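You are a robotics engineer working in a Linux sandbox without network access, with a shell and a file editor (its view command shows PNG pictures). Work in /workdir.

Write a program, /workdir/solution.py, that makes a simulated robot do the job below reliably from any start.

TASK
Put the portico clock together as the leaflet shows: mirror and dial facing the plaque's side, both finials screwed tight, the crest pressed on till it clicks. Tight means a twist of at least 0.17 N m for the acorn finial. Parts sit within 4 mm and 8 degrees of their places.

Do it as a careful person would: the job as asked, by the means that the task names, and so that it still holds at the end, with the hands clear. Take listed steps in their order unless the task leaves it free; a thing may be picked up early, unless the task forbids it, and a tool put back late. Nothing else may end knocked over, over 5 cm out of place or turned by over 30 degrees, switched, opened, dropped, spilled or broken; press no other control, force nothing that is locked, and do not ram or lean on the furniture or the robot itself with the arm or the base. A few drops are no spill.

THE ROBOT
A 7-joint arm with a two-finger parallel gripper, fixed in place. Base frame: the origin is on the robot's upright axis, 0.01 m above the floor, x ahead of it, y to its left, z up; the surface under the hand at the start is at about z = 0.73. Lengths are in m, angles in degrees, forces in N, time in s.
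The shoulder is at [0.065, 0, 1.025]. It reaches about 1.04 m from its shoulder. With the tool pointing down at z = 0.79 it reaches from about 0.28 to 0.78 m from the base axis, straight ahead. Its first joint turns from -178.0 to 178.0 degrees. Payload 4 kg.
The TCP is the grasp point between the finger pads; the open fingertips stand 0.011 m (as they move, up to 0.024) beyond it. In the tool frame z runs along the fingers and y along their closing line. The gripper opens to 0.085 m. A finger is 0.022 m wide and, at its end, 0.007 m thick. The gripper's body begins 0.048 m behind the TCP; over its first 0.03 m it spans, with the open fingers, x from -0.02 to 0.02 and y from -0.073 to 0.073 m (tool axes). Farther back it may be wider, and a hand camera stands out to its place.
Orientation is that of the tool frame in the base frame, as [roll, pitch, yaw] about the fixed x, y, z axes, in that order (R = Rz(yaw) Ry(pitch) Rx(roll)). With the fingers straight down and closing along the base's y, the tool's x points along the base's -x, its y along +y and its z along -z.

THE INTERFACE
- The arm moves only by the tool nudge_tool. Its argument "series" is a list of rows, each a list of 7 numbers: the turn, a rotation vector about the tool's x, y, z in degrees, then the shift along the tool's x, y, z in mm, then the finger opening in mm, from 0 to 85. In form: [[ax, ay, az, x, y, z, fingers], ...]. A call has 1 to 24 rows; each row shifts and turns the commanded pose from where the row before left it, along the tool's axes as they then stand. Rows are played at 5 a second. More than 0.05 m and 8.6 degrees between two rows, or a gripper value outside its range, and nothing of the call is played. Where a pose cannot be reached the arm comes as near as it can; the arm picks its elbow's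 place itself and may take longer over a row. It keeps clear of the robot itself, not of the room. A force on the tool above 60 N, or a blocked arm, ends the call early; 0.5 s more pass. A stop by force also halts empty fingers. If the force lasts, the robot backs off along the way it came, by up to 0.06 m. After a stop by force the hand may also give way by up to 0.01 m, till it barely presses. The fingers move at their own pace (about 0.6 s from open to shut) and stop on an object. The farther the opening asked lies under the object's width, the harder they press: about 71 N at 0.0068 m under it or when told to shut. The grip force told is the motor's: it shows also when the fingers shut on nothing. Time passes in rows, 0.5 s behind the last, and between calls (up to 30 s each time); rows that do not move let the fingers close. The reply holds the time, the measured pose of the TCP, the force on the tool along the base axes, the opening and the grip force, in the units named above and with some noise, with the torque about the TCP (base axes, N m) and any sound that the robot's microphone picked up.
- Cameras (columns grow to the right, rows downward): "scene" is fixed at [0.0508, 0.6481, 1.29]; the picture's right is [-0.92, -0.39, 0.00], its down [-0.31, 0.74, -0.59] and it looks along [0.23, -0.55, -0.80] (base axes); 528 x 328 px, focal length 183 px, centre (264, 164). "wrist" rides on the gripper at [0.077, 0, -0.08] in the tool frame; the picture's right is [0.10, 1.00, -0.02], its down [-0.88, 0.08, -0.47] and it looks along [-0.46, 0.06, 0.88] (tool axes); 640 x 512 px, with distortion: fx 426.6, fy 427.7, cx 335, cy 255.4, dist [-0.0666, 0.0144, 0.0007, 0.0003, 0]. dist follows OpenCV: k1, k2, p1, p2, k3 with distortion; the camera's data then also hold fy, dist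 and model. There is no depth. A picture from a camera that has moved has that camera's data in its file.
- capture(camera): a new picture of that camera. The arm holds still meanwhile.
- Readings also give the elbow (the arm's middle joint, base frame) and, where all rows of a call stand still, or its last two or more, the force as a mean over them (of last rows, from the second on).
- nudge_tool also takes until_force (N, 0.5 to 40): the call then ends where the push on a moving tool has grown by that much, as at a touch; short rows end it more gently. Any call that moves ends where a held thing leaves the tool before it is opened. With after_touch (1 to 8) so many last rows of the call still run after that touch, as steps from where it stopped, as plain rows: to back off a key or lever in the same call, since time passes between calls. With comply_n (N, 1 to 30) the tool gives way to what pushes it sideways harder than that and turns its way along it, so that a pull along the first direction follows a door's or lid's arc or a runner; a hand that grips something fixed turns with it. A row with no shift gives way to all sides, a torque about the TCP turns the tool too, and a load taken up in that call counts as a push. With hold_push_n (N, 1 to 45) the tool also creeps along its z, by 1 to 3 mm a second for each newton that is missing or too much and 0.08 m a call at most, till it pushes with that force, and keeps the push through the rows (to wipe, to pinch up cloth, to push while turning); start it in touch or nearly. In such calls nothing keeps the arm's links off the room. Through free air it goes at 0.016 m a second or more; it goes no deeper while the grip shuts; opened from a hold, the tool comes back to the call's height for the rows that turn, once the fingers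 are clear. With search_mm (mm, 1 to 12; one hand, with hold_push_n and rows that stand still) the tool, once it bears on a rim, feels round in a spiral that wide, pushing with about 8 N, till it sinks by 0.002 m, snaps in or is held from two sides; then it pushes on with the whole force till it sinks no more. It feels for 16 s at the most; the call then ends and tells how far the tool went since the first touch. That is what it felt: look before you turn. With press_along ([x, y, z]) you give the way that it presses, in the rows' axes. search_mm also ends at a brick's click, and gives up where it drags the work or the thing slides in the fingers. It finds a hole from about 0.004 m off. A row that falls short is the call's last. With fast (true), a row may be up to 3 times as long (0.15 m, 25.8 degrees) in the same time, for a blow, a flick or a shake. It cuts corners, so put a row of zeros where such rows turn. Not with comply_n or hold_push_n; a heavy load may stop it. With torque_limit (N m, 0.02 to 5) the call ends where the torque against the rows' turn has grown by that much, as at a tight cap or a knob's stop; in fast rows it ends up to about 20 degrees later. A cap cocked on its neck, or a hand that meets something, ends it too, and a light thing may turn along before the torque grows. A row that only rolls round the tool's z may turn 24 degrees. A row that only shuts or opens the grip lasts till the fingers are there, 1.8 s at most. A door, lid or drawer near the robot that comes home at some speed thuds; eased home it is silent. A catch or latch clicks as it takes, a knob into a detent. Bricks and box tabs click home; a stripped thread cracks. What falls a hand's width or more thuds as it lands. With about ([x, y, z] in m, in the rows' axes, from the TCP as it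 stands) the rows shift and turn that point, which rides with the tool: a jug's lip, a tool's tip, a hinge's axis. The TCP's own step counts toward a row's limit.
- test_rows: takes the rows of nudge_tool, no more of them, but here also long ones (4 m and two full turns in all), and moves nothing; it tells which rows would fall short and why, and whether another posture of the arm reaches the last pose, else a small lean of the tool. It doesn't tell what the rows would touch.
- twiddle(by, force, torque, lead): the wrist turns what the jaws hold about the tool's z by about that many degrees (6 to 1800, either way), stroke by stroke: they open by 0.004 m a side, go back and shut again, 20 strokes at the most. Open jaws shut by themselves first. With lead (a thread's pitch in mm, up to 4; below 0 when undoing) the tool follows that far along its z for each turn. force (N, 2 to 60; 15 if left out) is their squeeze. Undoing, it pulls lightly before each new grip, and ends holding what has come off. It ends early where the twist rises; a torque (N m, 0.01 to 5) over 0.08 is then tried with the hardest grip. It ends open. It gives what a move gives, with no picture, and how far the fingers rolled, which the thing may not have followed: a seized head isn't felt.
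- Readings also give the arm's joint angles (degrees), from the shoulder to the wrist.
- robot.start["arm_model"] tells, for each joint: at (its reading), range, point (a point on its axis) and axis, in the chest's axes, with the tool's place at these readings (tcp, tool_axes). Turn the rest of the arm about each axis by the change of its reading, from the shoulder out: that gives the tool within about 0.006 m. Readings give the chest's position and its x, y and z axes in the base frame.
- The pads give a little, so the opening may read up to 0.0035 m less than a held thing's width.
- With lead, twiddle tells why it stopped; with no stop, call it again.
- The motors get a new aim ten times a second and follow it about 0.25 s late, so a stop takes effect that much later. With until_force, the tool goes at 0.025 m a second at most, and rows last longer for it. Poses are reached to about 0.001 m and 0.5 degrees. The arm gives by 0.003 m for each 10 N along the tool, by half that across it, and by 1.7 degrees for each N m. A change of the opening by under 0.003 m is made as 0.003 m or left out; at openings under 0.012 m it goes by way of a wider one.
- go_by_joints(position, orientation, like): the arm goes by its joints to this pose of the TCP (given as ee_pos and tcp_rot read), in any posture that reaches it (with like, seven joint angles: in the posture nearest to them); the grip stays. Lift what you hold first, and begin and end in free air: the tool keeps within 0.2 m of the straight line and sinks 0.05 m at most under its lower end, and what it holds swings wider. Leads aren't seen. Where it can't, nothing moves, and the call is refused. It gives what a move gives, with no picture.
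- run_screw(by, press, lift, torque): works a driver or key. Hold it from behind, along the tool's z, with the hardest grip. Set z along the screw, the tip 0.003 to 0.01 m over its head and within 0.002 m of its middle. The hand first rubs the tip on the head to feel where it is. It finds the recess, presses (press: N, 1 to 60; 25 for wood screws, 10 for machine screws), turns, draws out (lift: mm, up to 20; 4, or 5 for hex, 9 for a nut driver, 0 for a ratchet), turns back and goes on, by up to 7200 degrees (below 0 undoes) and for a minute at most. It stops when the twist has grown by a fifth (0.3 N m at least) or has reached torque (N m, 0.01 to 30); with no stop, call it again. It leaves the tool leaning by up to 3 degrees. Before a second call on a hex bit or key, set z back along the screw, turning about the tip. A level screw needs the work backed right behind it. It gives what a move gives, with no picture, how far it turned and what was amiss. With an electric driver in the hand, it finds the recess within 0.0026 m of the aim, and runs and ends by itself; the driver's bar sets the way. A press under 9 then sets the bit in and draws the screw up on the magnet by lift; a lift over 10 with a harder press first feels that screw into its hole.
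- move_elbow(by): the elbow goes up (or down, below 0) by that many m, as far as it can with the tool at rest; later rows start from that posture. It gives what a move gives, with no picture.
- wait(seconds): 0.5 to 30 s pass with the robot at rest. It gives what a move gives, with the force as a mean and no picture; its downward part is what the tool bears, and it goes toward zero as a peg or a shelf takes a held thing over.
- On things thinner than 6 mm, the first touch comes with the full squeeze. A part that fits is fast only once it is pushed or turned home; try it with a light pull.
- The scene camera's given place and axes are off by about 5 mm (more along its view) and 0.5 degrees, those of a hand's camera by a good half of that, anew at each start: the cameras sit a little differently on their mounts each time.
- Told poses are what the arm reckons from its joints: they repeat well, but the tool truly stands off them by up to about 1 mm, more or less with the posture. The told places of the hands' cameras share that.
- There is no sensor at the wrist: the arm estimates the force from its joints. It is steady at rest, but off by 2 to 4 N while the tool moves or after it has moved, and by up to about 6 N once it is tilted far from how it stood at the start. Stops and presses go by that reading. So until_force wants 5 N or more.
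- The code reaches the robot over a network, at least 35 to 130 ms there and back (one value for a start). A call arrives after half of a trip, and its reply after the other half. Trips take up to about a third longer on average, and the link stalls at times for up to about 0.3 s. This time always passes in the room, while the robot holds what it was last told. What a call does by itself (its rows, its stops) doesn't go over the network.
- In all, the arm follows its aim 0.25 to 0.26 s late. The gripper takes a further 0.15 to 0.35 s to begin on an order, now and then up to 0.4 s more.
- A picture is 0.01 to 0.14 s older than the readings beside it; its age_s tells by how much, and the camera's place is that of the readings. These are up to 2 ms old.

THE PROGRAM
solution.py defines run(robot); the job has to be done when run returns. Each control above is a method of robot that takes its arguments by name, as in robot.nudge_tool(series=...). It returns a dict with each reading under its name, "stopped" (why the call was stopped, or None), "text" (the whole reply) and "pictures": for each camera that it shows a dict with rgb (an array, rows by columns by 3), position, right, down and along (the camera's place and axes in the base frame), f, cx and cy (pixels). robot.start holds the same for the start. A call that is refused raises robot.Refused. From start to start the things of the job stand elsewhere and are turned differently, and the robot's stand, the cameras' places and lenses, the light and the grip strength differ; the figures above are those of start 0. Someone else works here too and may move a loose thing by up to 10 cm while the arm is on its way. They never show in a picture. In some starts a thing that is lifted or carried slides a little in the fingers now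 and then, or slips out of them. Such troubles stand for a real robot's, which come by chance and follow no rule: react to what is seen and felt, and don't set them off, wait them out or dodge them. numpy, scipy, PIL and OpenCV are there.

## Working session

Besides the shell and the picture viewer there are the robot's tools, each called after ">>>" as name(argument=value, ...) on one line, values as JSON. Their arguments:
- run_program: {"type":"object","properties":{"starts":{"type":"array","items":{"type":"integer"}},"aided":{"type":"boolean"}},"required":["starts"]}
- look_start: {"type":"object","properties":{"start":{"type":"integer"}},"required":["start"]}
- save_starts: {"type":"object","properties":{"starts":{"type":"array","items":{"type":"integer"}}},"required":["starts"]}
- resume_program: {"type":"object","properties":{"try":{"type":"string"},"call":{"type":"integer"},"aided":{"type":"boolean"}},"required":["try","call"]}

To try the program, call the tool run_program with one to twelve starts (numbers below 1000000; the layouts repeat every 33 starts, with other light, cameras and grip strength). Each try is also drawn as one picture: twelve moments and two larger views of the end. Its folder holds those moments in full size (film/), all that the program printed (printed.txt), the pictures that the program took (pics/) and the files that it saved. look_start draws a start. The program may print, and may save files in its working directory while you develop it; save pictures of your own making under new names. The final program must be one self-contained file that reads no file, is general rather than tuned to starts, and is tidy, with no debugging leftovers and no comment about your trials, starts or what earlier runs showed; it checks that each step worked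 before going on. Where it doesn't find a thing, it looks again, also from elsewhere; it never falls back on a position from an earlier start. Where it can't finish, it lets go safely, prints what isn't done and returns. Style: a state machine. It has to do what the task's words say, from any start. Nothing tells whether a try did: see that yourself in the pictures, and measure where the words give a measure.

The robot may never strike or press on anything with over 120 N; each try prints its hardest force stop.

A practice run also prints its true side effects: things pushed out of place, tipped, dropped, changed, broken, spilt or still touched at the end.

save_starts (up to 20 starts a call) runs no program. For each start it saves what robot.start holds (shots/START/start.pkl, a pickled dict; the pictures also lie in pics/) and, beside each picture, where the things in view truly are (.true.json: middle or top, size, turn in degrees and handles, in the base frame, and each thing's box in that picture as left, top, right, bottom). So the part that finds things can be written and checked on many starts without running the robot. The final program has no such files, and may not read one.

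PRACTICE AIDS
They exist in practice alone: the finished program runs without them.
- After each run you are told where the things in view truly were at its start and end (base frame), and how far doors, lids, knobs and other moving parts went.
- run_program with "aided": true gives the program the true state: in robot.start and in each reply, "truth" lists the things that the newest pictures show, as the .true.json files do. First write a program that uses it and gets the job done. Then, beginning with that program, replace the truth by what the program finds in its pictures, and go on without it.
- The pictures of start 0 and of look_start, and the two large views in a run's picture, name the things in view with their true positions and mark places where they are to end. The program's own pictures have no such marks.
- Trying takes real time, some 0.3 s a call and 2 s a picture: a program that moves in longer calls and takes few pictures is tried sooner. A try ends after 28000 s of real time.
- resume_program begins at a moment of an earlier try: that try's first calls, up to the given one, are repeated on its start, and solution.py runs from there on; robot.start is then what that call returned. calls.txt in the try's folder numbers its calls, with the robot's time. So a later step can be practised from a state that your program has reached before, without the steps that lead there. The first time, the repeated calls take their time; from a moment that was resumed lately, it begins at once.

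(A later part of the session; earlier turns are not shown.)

>>> run_program(starts=[233,234,235,236,237,238,239,240,241,242,248,264], aided=false)

```text
start 233: the program ran to its end; ended at 1558 s after 538 calls; force stops 0; side effects: none; picture: runs/040_start233/film.png
truly, at the start (base frame, m): clock plinth middle [0.628, 0.391, 0.823], turned -138.0 degrees; round column base middle [0.53, 0.708, 0.753], turned -88.0 degrees; alabaster column middle [0.278, 0.56, 0.783], turned -148.0 degrees; square capital middle [0.364, 0.553, 0.753], turned 113.0 degrees; round column base middle [0.803, 0.257, 0.753], turned -80.0 degrees; alabaster column middle [0.681, 0.011, 0.783], turned 124.0 degrees; square capital middle [0.608, 0.226, 0.753], turned -142.0 degrees; clock bridge middle [0.436, 0.332, 0.77], turned -60.0 degrees; clock mirror middle [0.399, 0.601, 0.811], turned 135.0 degrees; blue urn middle [0.322, 0.511, 0.772], turned 46.0 degrees; clock drum middle [0.559, 0.084, 0.796], turned -88.0 degrees; acorn finial middle [0.599, 0.51, 0.756], turned -105.0 degrees; acorn finial middle [0.661, 0.15, 0.756], turned 101.0 degrees; pine cone crest middle [0.5, 0.163, 0.755], turned 162.0 degrees; bridge rest middle [0.415, 0.3, 0.752], turned -83.0 degrees
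truly, at the end (base frame, m): clock plinth middle [0.536, 0.334, 0.823], turned -143.0 degrees; round column base middle [0.593, 0.377, 0.783], turned 118.0 degrees; alabaster column middle [0.48, 0.291, 0.828], turned 172.0 degrees; round column base middle [0.48, 0.29, 0.783], turned -116.0 degrees; alabaster column middle [0.593, 0.377, 0.828], turned 143.0 degrees; clock bridge middle [0.537, 0.334, 0.893], turned -143.0 degrees; clock mirror middle [0.548, 0.318, 0.826], turned -143.0 degrees; blue urn middle [0.526, 0.347, 0.803], turned 134.0 degrees; clock drum middle [0.536, 0.334, 0.944], turned -142.0 degrees; acorn finial middle [0.48, 0.291, 0.91], turned 31.0 degrees; acorn finial middle [0.593, 0.377, 0.91], turned -68.0 degrees; pine cone crest middle [0.536, 0.334, 1.004], turned 113.0 degrees; bridge rest middle [0.405, 0.298, 0.753], turned -85.0 degrees
The clock is put together.

start 234: the program ran to its end; ended at 1441 s after 497 calls; force stops 0; side effects: none; picture: runs/040_start234/film.png
truly, at the start (base frame, m): clock plinth middle [0.397, 0.434, 0.824], turned 48.0 degrees; round column base middle [0.513, 0.184, 0.755], turned 180.0 degrees; alabaster column middle [-0.017, 0.559, 0.785], turned -92.0 degrees; square capital middle [0.408, 0.141, 0.755], turned 86.0 degrees; round column base middle [0.194, 0.466, 0.755], turned -132.0 degrees; alabaster column middle [0.331, 0.185, 0.785], turned -35.0 degrees; square capital middle [0.104, 0.502, 0.755], turned -94.0 degrees; clock bridge middle [0.189, 0.309, 0.774], turned 131.0 degrees; clock mirror middle [0.228, 0.644, 0.812], turned 146.0 degrees; blue urn middle [0.16, 0.731, 0.774], turned -164.0 degrees; clock drum middle [0.578, 0.048, 0.797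], turned 174.0 degrees; acorn finial middle [0.069, 0.65, 0.758], turned -35.0 degrees; acorn finial middle [0.482, 0.252, 0.758], turned 70.0 degrees; pine cone crest middle [0.579, 0.288, 0.772], turned 36.0 degrees; bridge rest middle [0.212, 0.305, 0.754], turned -54.0 degrees; mirror holder middle [0.258, 0.623, 0.764], turned -34.0 degrees
truly, at the end (base frame, m): clock plinth middle [0.408, 0.429, 0.824], turned 8.0 degrees; round column base middle [0.338, 0.419, 0.785], turned 126.0 degrees; round column base middle [0.478, 0.438, 0.785], turned 26.0 degrees; clock bridge middle [0.409, 0.429, 0.893], turned -173.0 degrees; clock mirror middle [0.405, 0.448, 0.827], turned 8.0 degrees; blue urn middle [0.411, 0.412, 0.805], turned -25.0 degrees; clock drum middle [0.409, 0.429, 0.943], turned 7.0 degrees; acorn finial middle [0.338, 0.42, 0.909], turned 167.0 degrees; acorn finial middle [0.478, 0.438, 0.909], turned 40.0 degrees; pine cone crest middle [0.409, 0.429, 1.003], turned 143.0 degrees; leaflet middle [0.507, 0.665, 0.89], turned -44.0 degrees; bridge rest middle [0.212, 0.304, 0.755], turned -54.0 degrees
The clock is put together.

start 235: the program ran to its end; ended at 1455 s after 484 calls; force stops 0; side effects: none; picture: runs/040_start235/film.png
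truly, at the start (base frame, m): clock plinth middle [0.613, 0.271, 0.824], turned -59.0 degrees; round column base middle [0.355, 0.481, 0.745], turned 75.0 degrees; alabaster column middle [0.264, 0.581, 0.779], turned 73.0 degrees; square capital middle [0.573, -0.054, 0.745], turned 37.0 degrees; round column base middle [0.348, 0.403, 0.745], turned -159.0 degrees; alabaster column middle [0.761, 0.061, 0.779], turned -24.0 degrees; square capital middle [0.616, -0.136, 0.745], turned -178.0 degrees; clock bridge middle [0.434, 0.272, 0.759], turned 119.0 degrees; clock mirror middle [0.433, 0.529, 0.81], turned -43.0 degrees; blue urn middle [0.39, 0.448, 0.749], turned 153.0 degrees; clock drum middle [0.716, -0.098, 0.809], turned -149.0 degrees; acorn finial middle [0.574, 0.504, 0.748], turned 166.0 degrees; acorn finial middle [0.344, 0.261, 0.748], turned 70.0 degrees; pine cone crest middle [0.633, -0.066, 0.748], turned 161.0 degrees; movement holder middle [0.701, -0.011, 0.753], turned -60.0 degrees; bridge rest middle [0.435, 0.175, 0.744], turned -61.0 degrees
truly, at the end (base frame, m): clock plinth middle [0.607, 0.271, 0.824], turned -60.0 degrees; round column base middle [0.647, 0.203, 0.779], turned 128.0 degrees; alabaster column middle [0.568, 0.34, 0.829], turned 49.0 degrees; round column base middle [0.568, 0.34, 0.779], turned -175.0 degrees; alabaster column middle [0.647, 0.202, 0.829], turned 0.0 degrees; clock bridge middle [0.607, 0.27, 0.901], turned -60.0 degrees; clock mirror middle [0.626, 0.282, 0.827], turned -60.0 degrees; blue urn middle [0.591, 0.262, 0.801], turned 17.0 degrees; clock drum middle [0.607, 0.271, 0.957], turned -60.0 degrees; acorn finial middle [0.647, 0.202, 0.919], turned 2.0 degrees; acorn finial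 middle [0.568, 0.34, 0.919], turned 167.0 degrees; pine cone crest middle [0.607, 0.271, 1.025], turned 103.0 degrees
The clock is put together.

start 236: the program ran to its end; ended at 1607 s after 556 calls; force stops 0; side effects: none; picture: runs/040_start236/film.png
truly, at the start (base frame, m): clock plinth middle [0.415, 0.511, 0.831], turned -131.0 degrees; round column base middle [0.269, 0.497, 0.757], turned 12.0 degrees; alabaster column middle [0.223, 0.538, 0.788], turned 49.0 degrees; square capital middle [0.147, 0.577, 0.757], turned 151.0 degrees; round column base middle [0.841, 0.381, 0.757], turned 160.0 degrees; alabaster column middle [0.596, 0.161, 0.788], turned -115.0 degrees; square capital middle [0.528, 0.323, 0.757], turned 110.0 degrees; clock bridge middle [0.377, 0.291, 0.776], turned 167.0 degrees; clock mirror middle [0.275, 0.705, 0.818], turned 93.0 degrees; blue urn middle [0.114, 0.618, 0.777], turned 25.0 degrees; clock drum middle [0.636, 0.073, 0.802], turned 67.0 degrees; acorn finial middle [0.564, 0.448, 0.759], turned 5.0 degrees; acorn finial middle [0.615, 0.481, 0.759], turned 171.0 degrees; pine cone crest middle [0.632, 0.173, 0.759], turned 19.0 degrees; bridge rest middle [0.394, 0.27, 0.756], turned -44.0 degrees; mirror holder middle [0.265, 0.68, 0.767], turned -83.0 degrees
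truly, at the end (base frame, m): clock plinth middle [0.394, 0.473, 0.831], turned -132.0 degrees; clock bridge middle [0.394, 0.474, 0.904], turned -132.0 degrees; blue urn middle [0.38, 0.485, 0.809], turned 39.0 degrees; clock drum middle [0.394, 0.474, 0.957], turned -132.0 degrees; acorn finial middle [0.444, 0.529, 0.921], turned -71.0 degrees; acorn finial middle [0.344, 0.417, 0.921], turned 49.0 degrees; pine cone crest middle [0.394, 0.474, 1.021], turned 137.0 degrees
PICK: the capital isn't where it was seen
CARRY: the part slipped out of the fingers
The clock is put together.

start 237: the program ran to its end; ended at 1495 s after 527 calls; force stops 0; side effects: none; picture: runs/040_start237/film.png
truly, at the start (base frame, m): clock plinth middle [0.608, 0.386, 0.824], turned 164.0 degrees; round column base middle [0.277, 0.408, 0.748], turned -78.0 degrees; alabaster column middle [0.281, 0.47, 0.781], turned 130.0 degrees; square capital middle [0.486, 0.102, 0.748], turned -145.0 degrees; round column base middle [0.377, 0.42, 0.748], turned 138.0 degrees; alabaster column middle [0.634, -0.091, 0.781], turned -132.0 degrees; square capital middle [0.664, -0.031, 0.748], turned -146.0 degrees; clock bridge middle [0.463, 0.273, 0.767], turned -19.0 degrees; clock mirror middle [0.433, 0.588, 0.811], turned 149.0 degrees; blue urn middle [0.231, 0.575, 0.769], turned 130.0 degrees; clock drum middle [0.542, 0.068, 0.794], turned 39.0 degrees; acorn finial middle [0.194, 0.613, 0.751], turned -180.0 degrees; acorn finial middle [0.619, 0.208, 0.751], turned -144.0 degrees; pine cone crest middle [0.69, 0.252, 0.751], turned 92.0 degrees; bridge rest middle [0.434, 0.294, 0.747], turned -43.0 degrees
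truly, at the end (base frame, m): clock plinth middle [0.551, 0.385, 0.824], turned 147.0 degrees; alabaster column middle [0.487, 0.427, 0.829], turned 133.0 degrees; round column base middle [0.486, 0.427, 0.781], turned -171.0 degrees; clock bridge middle [0.551, 0.384, 0.899], turned 147.0 degrees; clock drum middle [0.551, 0.384, 0.954], turned 147.0 degrees; acorn finial middle [0.487, 0.427, 0.917], turned 43.0 degrees; acorn finial middle [0.616, 0.343, 0.917], turned -168.0 degrees; pine cone crest middle [0.551, 0.384, 1.019], turned 131.0 degrees; bridge rest middle [0.434, 0.294, 0.747], turned -43.0 degrees
The clock is put together.

start 238: the program ran to its end; ended at 2447 s after 806 calls; force stops 0; side effects: none; picture: runs/040_start238/film.png
truly, at the start (base frame, m): clock plinth middle [0.474, 0.42, 0.808], turned -35.0 degrees; round column base middle [0.814, 0.508, 0.738], turned -115.0 degrees; alabaster column middle [0.268, 0.479, 0.768], turned 144.0 degrees; square capital middle [0.033, 0.617, 0.738], turned 73.0 degrees; round column base middle [0.564, 0.249, 0.738], turned -153.0 degrees; alabaster column middle [0.703, 0.487, 0.768], turned -85.0 degrees; square capital middle [0.243, 0.411, 0.738], turned -6.0 degrees; clock bridge middle [0.378, 0.306, 0.753], turned 153.0 degrees; clock mirror middle [0.252, 0.648, 0.796], turned 172.0 degrees; blue urn middle [0.561, 0.53, 0.757], turned 148.0 degrees; clock drum middle [0.52, 0.231, 0.781], turned 140.0 degrees; acorn finial middle [0.132, 0.521, 0.74], turned -167.0 degrees; acorn finial middle [0.623, 0.42, 0.74], turned -114.0 degrees; pine cone crest middle [0.656, 0.034, 0.74], turned -74.0 degrees; bridge rest middle [0.379, 0.267, 0.737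], turned -26.0 degrees
truly, at the end (base frame, m): clock plinth middle [0.476, 0.418, 0.808], turned -36.0 degrees; alabaster column middle [0.417, 0.459, 0.813], turned 106.0 degrees; round column base middle [0.418, 0.459, 0.768], turned 38.0 degrees; clock bridge middle [0.475, 0.417, 0.879], turned -36.0 degrees; clock drum middle [0.475, 0.417, 0.929], turned -35.0 degrees; acorn finial middle [0.534, 0.376, 0.895], turned 161.0 degrees; acorn finial middle [0.418, 0.46, 0.895], turned 46.0 degrees; pine cone crest middle [0.475, 0.417, 0.99], turned 150.0 degrees; bridge rest middle [0.379, 0.266, 0.737], turned -27.0 degrees
CARRY: the part slipped out of the fingers
CARRY: the clock isn't where it stood
CARRY: the clock isn't where it stood
CARRY: the hand has no room at the part's place as it holds it now
CARRY: the hand has no room at the part's place as it holds it now
PICK: the capital isn't where it was seen
PICK: the capital isn't where it was seen
PICK: the capital isn't where it was seen
PICK: the capital isn't where it was seen
PICK: the capital isn't where it was seen
PICK: the fingers didn't close on the capital as planned
CARRY: the part slipped out of the fingers
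The clock is put together.

start 239: the program ran to its end; ended at 1829 s after 635 calls; force stops 0; side effects: none; picture: runs/040_start239/film.png
truly, at the start (base frame, m): clock plinth middle [0.45, 0.513, 0.81], turned -111.0 degrees; round column base middle [0.241, 0.648, 0.739], turned 62.0 degrees; alabaster column middle [0.044, 0.596, 0.769], turned -22.0 degrees; square capital middle [0.594, 0.46, 0.739], turned -112.0 degrees; round column base middle [0.507, 0.271, 0.739], turned -20.0 degrees; alabaster column middle [0.573, 0.383, 0.769], turned -6.0 degrees; square capital middle [0.352, 0.518, 0.739], turned 129.0 degrees; clock bridge middle [0.33, 0.371, 0.758], turned 145.0 degrees; clock mirror middle [0.343, 0.777, 0.798], turned 147.0 degrees; blue urn middle [0.204, 0.538, 0.758], turned 152.0 degrees; clock drum middle [0.652, 0.177, 0.782], turned 109.0 degrees; acorn finial middle [0.213, 0.455, 0.742], turned -129.0 degrees; acorn finial middle [0.718, 0.232, 0.741], turned 0.0 degrees; pine cone crest middle [0.611, 0.127, 0.741], turned 7.0 degrees; bridge rest middle [0.347, 0.387, 0.739], turned -45.0 degrees
truly, at the end (base frame, m): clock plinth middle [0.457, 0.424, 0.81], turned -103.0 degrees; round column base middle [0.473, 0.495, 0.769], turned 37.0 degrees; alabaster column middle [0.473, 0.495, 0.815], turned -46.0 degrees; round column base middle [0.44, 0.355, 0.769], turned -141.0 degrees; alabaster column middle [0.441, 0.355, 0.815], turned 24.0 degrees; clock bridge middle [0.457, 0.424, 0.88], turned -103.0 degrees; clock mirror middle [0.476, 0.42, 0.813], turned -103.0 degrees; blue urn middle [0.44, 0.428, 0.79], turned 116.0 degrees; clock drum middle [0.457, 0.424, 0.931], turned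 -103.0 degrees; acorn finial middle [0.473, 0.494, 0.897], turned 141.0 degrees; acorn finial middle [0.441, 0.354, 0.897], turned 139.0 degrees; pine cone crest middle [0.457, 0.424, 0.992], turned 133.0 degrees; bridge rest middle [0.338, 0.378, 0.739], turned -56.0 degrees
CARRY: the part slipped out of the fingers
CHECK: the mirror doesn't sit in its place
CHECK: the mirror doesn't sit in its place
LIFT: the part slipped out of the fingers
LIFT: the part slipped out of the fingers
The clock is put together.

start 240: the program ran to its end; ended at 1587 s after 521 calls; force stops 0; side effects: none; picture: runs/040_start240/film.png
truly, at the start (base frame, m): clock plinth middle [0.353, 0.517, 0.821], turned -7.0 degrees; round column base middle [0.023, 0.586, 0.744], turned 97.0 degrees; alabaster column middle [0.491, 0.388, 0.777], turned 19.0 degrees; square capital middle [0.554, 0.282, 0.744], turned 5.0 degrees; round column base middle [0.176, 0.376, 0.744], turned -32.0 degrees; alabaster column middle [0.429, 0.335, 0.777], turned 78.0 degrees; square capital middle [0.181, 0.547, 0.744], turned 127.0 degrees; clock bridge middle [0.326, 0.311, 0.76], turned -38.0 degrees; clock mirror middle [0.107, 0.703, 0.808], turned 168.0 degrees; blue urn middle [0.133, 0.417, 0.765], turned 25.0 degrees; clock drum middle [0.472, 0.614, 0.791], turned 69.0 degrees; acorn finial middle [-0.043, 0.624, 0.747], turned -139.0 degrees; acorn finial middle [0.643, 0.204, 0.747], turned -176.0 degrees; pine cone crest middle [0.608, 0.529, 0.746], turned 65.0 degrees; bridge rest middle [0.301, 0.371, 0.743], turned -32.0 degrees
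truly, at the end (base frame, m): clock plinth middle [0.353, 0.514, 0.821], turned -9.0 degrees; clock bridge middle [0.353, 0.515, 0.897], turned 172.0 degrees; blue urn middle [0.35, 0.496, 0.799], turned -12.0 degrees; clock drum middle [0.352, 0.515, 0.953], turned -9.0 degrees; acorn finial middle [0.275, 0.526, 0.915], turned 77.0 degrees; acorn finial middle [0.43, 0.503, 0.915], turned 111.0 degrees; pine cone crest middle [0.352, 0.515, 1.019], turned 157.0 degrees; bridge rest middle [0.301, 0.371, 0.743], turned -32.0 degrees
PICK: the base isn't where it was seen
The clock is put together.

start 241: the program ran to its end; ended at 1514 s after 527 calls; force stops 0; side effects: none; picture: runs/040_start241/film.png
truly, at the start (base frame, m): clock plinth middle [0.411, 0.36, 0.829], turned 118.0 degrees; round column base middle [0.487, 0.386, 0.757], turned 110.0 degrees; alabaster column middle [0.241, 0.375, 0.788], turned 53.0 degrees; square capital middle [0.139, 0.403, 0.757], turned -11.0 degrees; round column base middle [0.703, 0.043, 0.757], turned -149.0 degrees; alabaster column middle [0.414, 0.148, 0.788], turned -141.0 degrees; square capital middle [0.594, 0.004, 0.757], turned -67.0 degrees; clock bridge middle [0.508, 0.458, 0.763], turned -51.0 degrees; clock mirror middle [0.267, 0.585, 0.816], turned 147.0 degrees; blue urn middle [0.212, 0.458, 0.777], turned 10.0 degrees; clock drum middle [0.514, 0.112, 0.801], turned 115.0 degrees; acorn finial middle [0.238, 0.513, 0.76], turned -10.0 degrees; acorn finial middle [0.452, 0.162, 0.76], turned -95.0 degrees; pine cone crest middle [0.598, 0.106, 0.76], turned 21.0 degrees; bridge rest middle [0.323, 0.234, 0.757], turned -50.0 degrees; movement holder middle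 [0.684, 0.187, 0.764], turned -38.0 degrees
truly, at the end (base frame, m): clock plinth middle [0.409, 0.361, 0.829], turned 117.0 degrees; round column base middle [0.376, 0.425, 0.788], turned -94.0 degrees; alabaster column middle [0.377, 0.424, 0.833], turned 55.0 degrees; clock bridge middle [0.408, 0.361, 0.899], turned 117.0 degrees; clock mirror middle [0.392, 0.352, 0.832], turned 117.0 degrees; clock drum middle [0.409, 0.361, 0.951], turned 118.0 degrees; acorn finial middle [0.376, 0.425, 0.916], turned -87.0 degrees; acorn finial middle [0.443, 0.296, 0.916], turned -82.0 degrees; pine cone crest middle [0.409, 0.361, 1.012], turned 132.0 degrees; bridge rest middle [0.323, 0.234, 0.757], turned -50.0 degrees
The clock is put together.

start 242: the program ran to its end; ended at 1525 s after 496 calls; force stops 0; side effects: none; picture: runs/040_start242/film.png
truly, at the start (base frame, m): clock plinth middle [0.527, 0.258, 0.813], turned -129.0 degrees; round column base middle [0.35, 0.099, 0.743], turned 126.0 degrees; alabaster column middle [0.292, 0.327, 0.773], turned -134.0 degrees; square capital middle [0.275, 0.418, 0.743], turned 130.0 degrees; round column base middle [0.431, 0.324, 0.743], turned 77.0 degrees; alabaster column middle [0.598, 0.035, 0.773], turned -51.0 degrees; square capital middle [0.546, 0.137, 0.743], turned 144.0 degrees; clock bridge middle [0.372, 0.142, 0.757], turned 170.0 degrees; clock mirror middle [0.394, 0.519, 0.801], turned 137.0 degrees; clock drum middle [0.618, -0.116, 0.786], turned -85.0 degrees; acorn finial middle [0.462, -0.002, 0.746], turned -108.0 degrees; pine cone crest middle [0.675, 0.186, 0.761], turned -87.0 degrees; bridge rest middle [0.395, 0.159, 0.743], turned -59.0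 degrees; movement holder middle [0.694, 0.181, 0.75], turned -19.0 degrees
truly, at the end (base frame, m): clock plinth middle [0.514, 0.266, 0.813], turned -149.0 degrees; alabaster column middle [0.576, 0.303, 0.818], turned -167.0 degrees; round column base middle [0.454, 0.23, 0.773], turned 83.0 degrees; alabaster column middle [0.454, 0.23, 0.818], turned -46.0 degrees; clock bridge middle [0.515, 0.266, 0.883], turned -149.0 degrees; clock mirror middle [0.525, 0.249, 0.816], turned -149.0 degrees; blue urn middle [0.506, 0.281, 0.793], turned -46.0 degrees; clock drum middle [0.515, 0.266, 0.933], turned -149.0 degrees; acorn finial middle [0.454, 0.23, 0.899], turned 174.0 degrees; acorn finial middle [0.575, 0.303, 0.899], turned -34.0 degrees; pine cone crest middle [0.515, 0.266, 0.994], turned 25.0 degrees; bridge rest middle [0.395, 0.159, 0.743], turned -59.0 degrees
PICK: no clear way leads there
The clock is put together.

start 248: the program ran to its end; ended at 1644 s after 577 calls; force stops 0; side effects: none; picture: runs/040_start248/film.png
truly, at the start (base frame, m): clock plinth middle [0.562, 0.474, 0.823], turned 136.0 degrees; round column base middle [0.429, 0.366, 0.749], turned 164.0 degrees; alabaster column middle [0.396, 0.489, 0.781], turned -118.0 degrees; square capital middle [0.575, 0.183, 0.749], turned 121.0 degrees; round column base middle [0.222, 0.446, 0.749], turned 94.0 degrees; alabaster column middle [0.814, 0.118, 0.781], turned 114.0 degrees; square capital middle [0.742, 0.409, 0.749], turned -59.0 degrees; clock bridge middle [0.51, 0.274, 0.754], turned -135.0 degrees; clock mirror middle [0.285, 0.639, 0.81], turned 134.0 degrees; blue urn middle [0.2, 0.471, 0.753], turned -154.0 degrees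; clock drum middle [0.663, 0.108, 0.794], turned -166.0 degrees; acorn finial middle [0.538, 0.125, 0.752], turned -83.0 degrees; pine cone crest middle [0.627, 0.04, 0.751], turned -120.0 degrees; bridge rest middle [0.355, 0.311, 0.748], turned -55.0 degrees; mirror holder middle [0.313, 0.61, 0.759], turned -46.0 degrees
truly, at the end (base frame, m): clock plinth middle [0.518, 0.434, 0.823], turned 136.0 degrees; round column base middle [0.572, 0.383, 0.781], turned 173.0 degrees; alabaster column middle [0.463, 0.485, 0.828], turned -81.0 degrees; alabaster column middle [0.572, 0.382, 0.828], turned 109.0 degrees; clock bridge middle [0.518, 0.433, 0.897], turned -44.0 degrees; clock mirror middle [0.503, 0.42, 0.826], turned 136.0 degrees; clock drum middle [0.517, 0.433, 0.95], turned 136.0 degrees; acorn finial middle [0.463, 0.486, 0.914], turned 75.0 degrees; acorn finial middle [0.572, 0.382, 0.914], turned -105.0 degrees; pine cone crest middle [0.517, 0.433, 1.014], turned 137.0 degrees
The clock is put together.

start 264: the program ran to its end; ended at 2100 s after 782 calls; force stops 0; side effects: none; picture: runs/040_start264/film.png
truly, at the start (base frame, m): clock plinth middle [0.515, 0.469, 0.816], turned 76.0 degrees; round column base middle [0.641, 0.152, 0.739], turned -48.0 degrees; alabaster column middle [0.249, 0.506, 0.771], turned -134.0 degrees; square capital middle [0.182, 0.446, 0.739], turned -29.0 degrees; round column base middle [0.342, 0.433, 0.739], turned -30.0 degrees; alabaster column middle [0.418, 0.285, 0.771], turned 84.0 degrees; square capital middle [0.137, 0.561, 0.739], turned 41.0 degrees; clock bridge middle [0.269, 0.327, 0.756], turned -56.0 degrees; clock mirror middle [0.192, 0.602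, 0.802], turned 151.0 degrees; blue urn middle [0.359, 0.622, 0.76], turned 169.0 degrees; clock drum middle [0.719, 0.161, 0.785], turned 123.0 degrees; acorn finial middle [0.22, 0.726, 0.741], turned 98.0 degrees; acorn finial middle [0.567, 0.241, 0.741], turned -93.0 degrees; pine cone crest middle [0.41, 0.355, 0.741], turned 44.0 degrees; bridge rest middle [0.291, 0.325, 0.738], turned -9.0 degrees; mirror holder middle [0.227, 0.596, 0.749], turned -31.0 degrees
truly, at the end (base frame, m): clock plinth middle [0.513, 0.365, 0.816], turned 82.0 degrees; round column base middle [0.502, 0.288, 0.771], turned -47.0 degrees; alabaster column middle [0.525, 0.441, 0.821], turned -76.0 degrees; round column base middle [0.524, 0.442, 0.771], turned -144.0 degrees; alabaster column middle [0.502, 0.288, 0.821], turned -77.0 degrees; clock bridge middle [0.514, 0.365, 0.892], turned -98.0 degrees; clock mirror middle [0.492, 0.367, 0.819], turned 82.0 degrees; clock drum middle [0.514, 0.365, 0.947], turned 82.0 degrees; acorn finial middle [0.502, 0.287, 0.91], turned -75.0 degrees; acorn finial middle [0.524, 0.442, 0.91], turned 97.0 degrees; pine cone crest middle [0.514, 0.365, 1.013], turned 167.0 degrees
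CARRY: the part slipped out of the fingers
LIFT: the part slipped out of the fingers
CARRY: the part slipped out of the fingers
CARRY: the part slipped out of the fingers
CARRY: the part slipped out of the fingers
The clock is put together.
```

```bash
cd /workdir; cd tools; sed -e 's/\.33\*len/.45*len/' fronts3.py > fronts4.py; python3 fronts4.py 040_start236:.394,.473,.831,-132 040_start237:.551,.385,.824,147 040_start238:.476,.418,.808,-36 040_start239:.457,.424,.81,-103 040_start240:.353,.514,.821,-9 040_start241:.409,.361,.829,117 040_start248:.518,.434,.823,136 040_start264:.513,.365,.816,82
```

```text
(no output)
```

View /workdir/view/a.png

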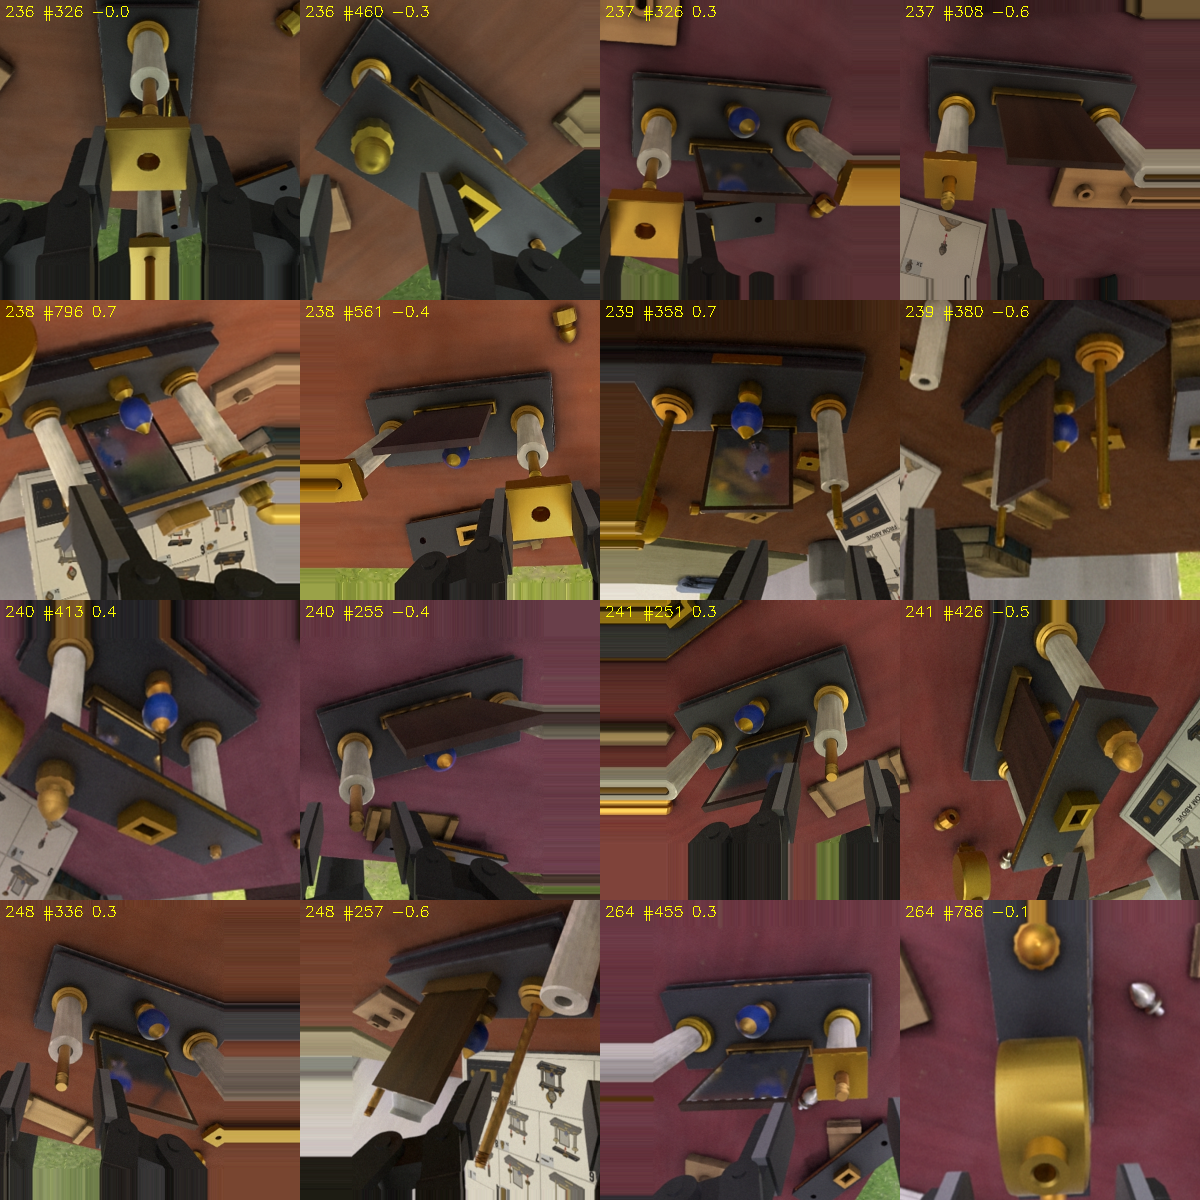

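```bash
cd /workdir && cmp solution.py dev/final_040.py && echo same && wc -l solution.py && python3 -m py_compile solution.py && echo compiles; grep -nE "open\(|truth|pickle|np\.load|imwrite|imread|\.save\(|import " solution.py; echo ---; grep -niE "#.*(start [0-9]|trial|earlier run|run [0-9]|debug)" solution.py; echo ---; sed -n 1,40p solution.py; echo ...; tail -90 solution.py
```

```text
same
2816 solution.py
compiles
12:import contextlib
13:import copy
14:import enum
15:import functools
16:import itertools
17:import math
18:from dataclasses import dataclass, replace
20:import cv2
21:import numpy as np
22:from scipy import ndimage
23:from scipy.spatial import ConvexHull, cKDTree
24:from scipy.spatial.transform import Rotation
---
---
"""Put the portico clock together as its leaflet shows.

The wrist camera surveys the table. Parts are found by their colours and measured by fitting their
shapes to the edges in the pictures. For each step of the leaflet the state machine (`Assembly`) runs

    CHOOSE -> PICK -> LIFT -> CARRY -> INSERT [-> SCREW -> TIGHTEN | -> PRESS] -> RELEASE -> CHECK

A part that can't go straight to its place is first set down for a new grasp (SET_DOWN) or pushed
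into the open (SHOVE), and a plinth that is out of reach is drawn nearer (SLIDE). Whatever goes
otherwise than planned leads to RECOVER; FINISH empties the hand and tells what isn't done.
"""
import contextlib
import copy
import enum
import functools
import itertools
import math
from dataclasses import dataclass, replace

import cv2
import numpy as np
from scipy import ndimage
from scipy.spatial import ConvexHull, cKDTree
from scipy.spatial.transform import Rotation

MM = 0.001
WIDE = 85 * MM
EX, EY, UP = np.eye(3)


# ------------------------------------------------------------------------------------------------
# Poses (4 x 4 matrices, metres; angles in degrees)
# ------------------------------------------------------------------------------------------------
def norm(v):
    return np.linalg.norm(v, axis=-1)


def unit(v):
    v = np.asarray(v, float)
    return v / np.maximum(norm(v), 1e-12)[..., None]
...
            raise Trouble("the hand has no room over the crest")
        scene.travel(visit.standoff, visit.posture)
        arm.set_fingers(0)
        arm.move([blend(visit.pose, visit.standoff, 0.2)], step=5 * MM, until_force=10)
        way_down = [shifted(arm.corrected(visit.pose), height * MM * UP) for height in (3, -6)]
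        if not arm.follow(way_down, step=MM, until_force=6):
            self.bear_down()
        self.withdraw(replace(visit, opening=0))
        if not self.fastened:
            raise Trouble("the crest didn't click")
        return State.CHECK

    def release(self):
        scene = self.scene
        self.bottomed = abs(self.height) < 2.5 * MM and self.aside < 3 * MM
        scene.things.insert(0, scene.load.held.moved(self.goal(0)))
        scene.load = None
        self.withdraw(self.transfer.place)
        return State.CHECK if self.step else State.CHOOSE

    def check(self):
        """Count the step as done only if the part is seen in its seat."""
        scene, kind = self.scene, self.step.kind
        part = scene.things[0]
        if not (self.bottomed and scene.glimpse(part, self.seat)):
            part = scene.inspect(part, self.seat, self.bottomed)
            self.located.append(part)
            if part is None or not sits(part, scene.clock.pose @ self.seat):
                raise Trouble(f"the {kind} doesn't sit in its place")
        if kind == "crest" and not self.fastened:
            return State.PUSH_HOME
        if kind == "finial" and not self.fastened:
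            self.located.append(part)
            raise Trouble("the finial isn't tight yet")
        scene.things.remove(part)
        scene.clock = scene.clock.with_part(kind, self.seat)
        self.todo.remove(self.step)
        self.surveys = self.rounds = self.troubles = 0
        return State.CHOOSE

    def recover(self):
        """Go on after a trouble: try again, then put the part back, and at last let go of it."""
        scene, arm = self.scene, self.arm
        if not scene.load:
            scene.back_away()
            if scene.clock is None or self.troubles % 5 == 0:
                return State.SURVEY
            return State.FIND_CLOCK if scene.clock_lost else State.CHOOSE
        arm.set_fingers(arm.opening)
        self.retries += 1
        if self.engaged or (not arm.holding and self.step and self.aside < 6 * MM):
            return State.RELEASE
        if not arm.holding or self.retries > 6:
            return State.LET_GO
        if self.retries == 4:
            self.transfer = self.transfer.undone()
        return State.LIFT

    def let_go(self):
        """Leave the part where it is or has fallen, and look for it."""
        scene = self.scene
        part = scene.load.held.moved(self.arm.pose)
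        self.empty_hand()
        scene.missing.append(part.kind)
        scene.after_fall(part)
        return State.CHOOSE

    def empty_hand(self):
        arm = self.arm
        if arm.holding:
            arm.follow([shifted(arm.aim, (self.scene.table - arm.aim[2, 3]) * UP)], step=4 * MM, until_force=7)
            arm.set_fingers(arm.width + 10 * MM)
        self.scene.load = None
        self.scene.back_away()

    def finish(self):
        with contextlib.suppress(Trouble):
            self.empty_hand()
            self.scene.back_away()
        if self.todo:
            print("Not done:", ", ".join(step.kind for step in self.todo))
        else:
            print("The clock is put together.")
        return State.DONE


def run(robot):
    assembly, state = Assembly(robot), State.SURVEY
    while state is not State.DONE:
        state = assembly.advance(state)
```

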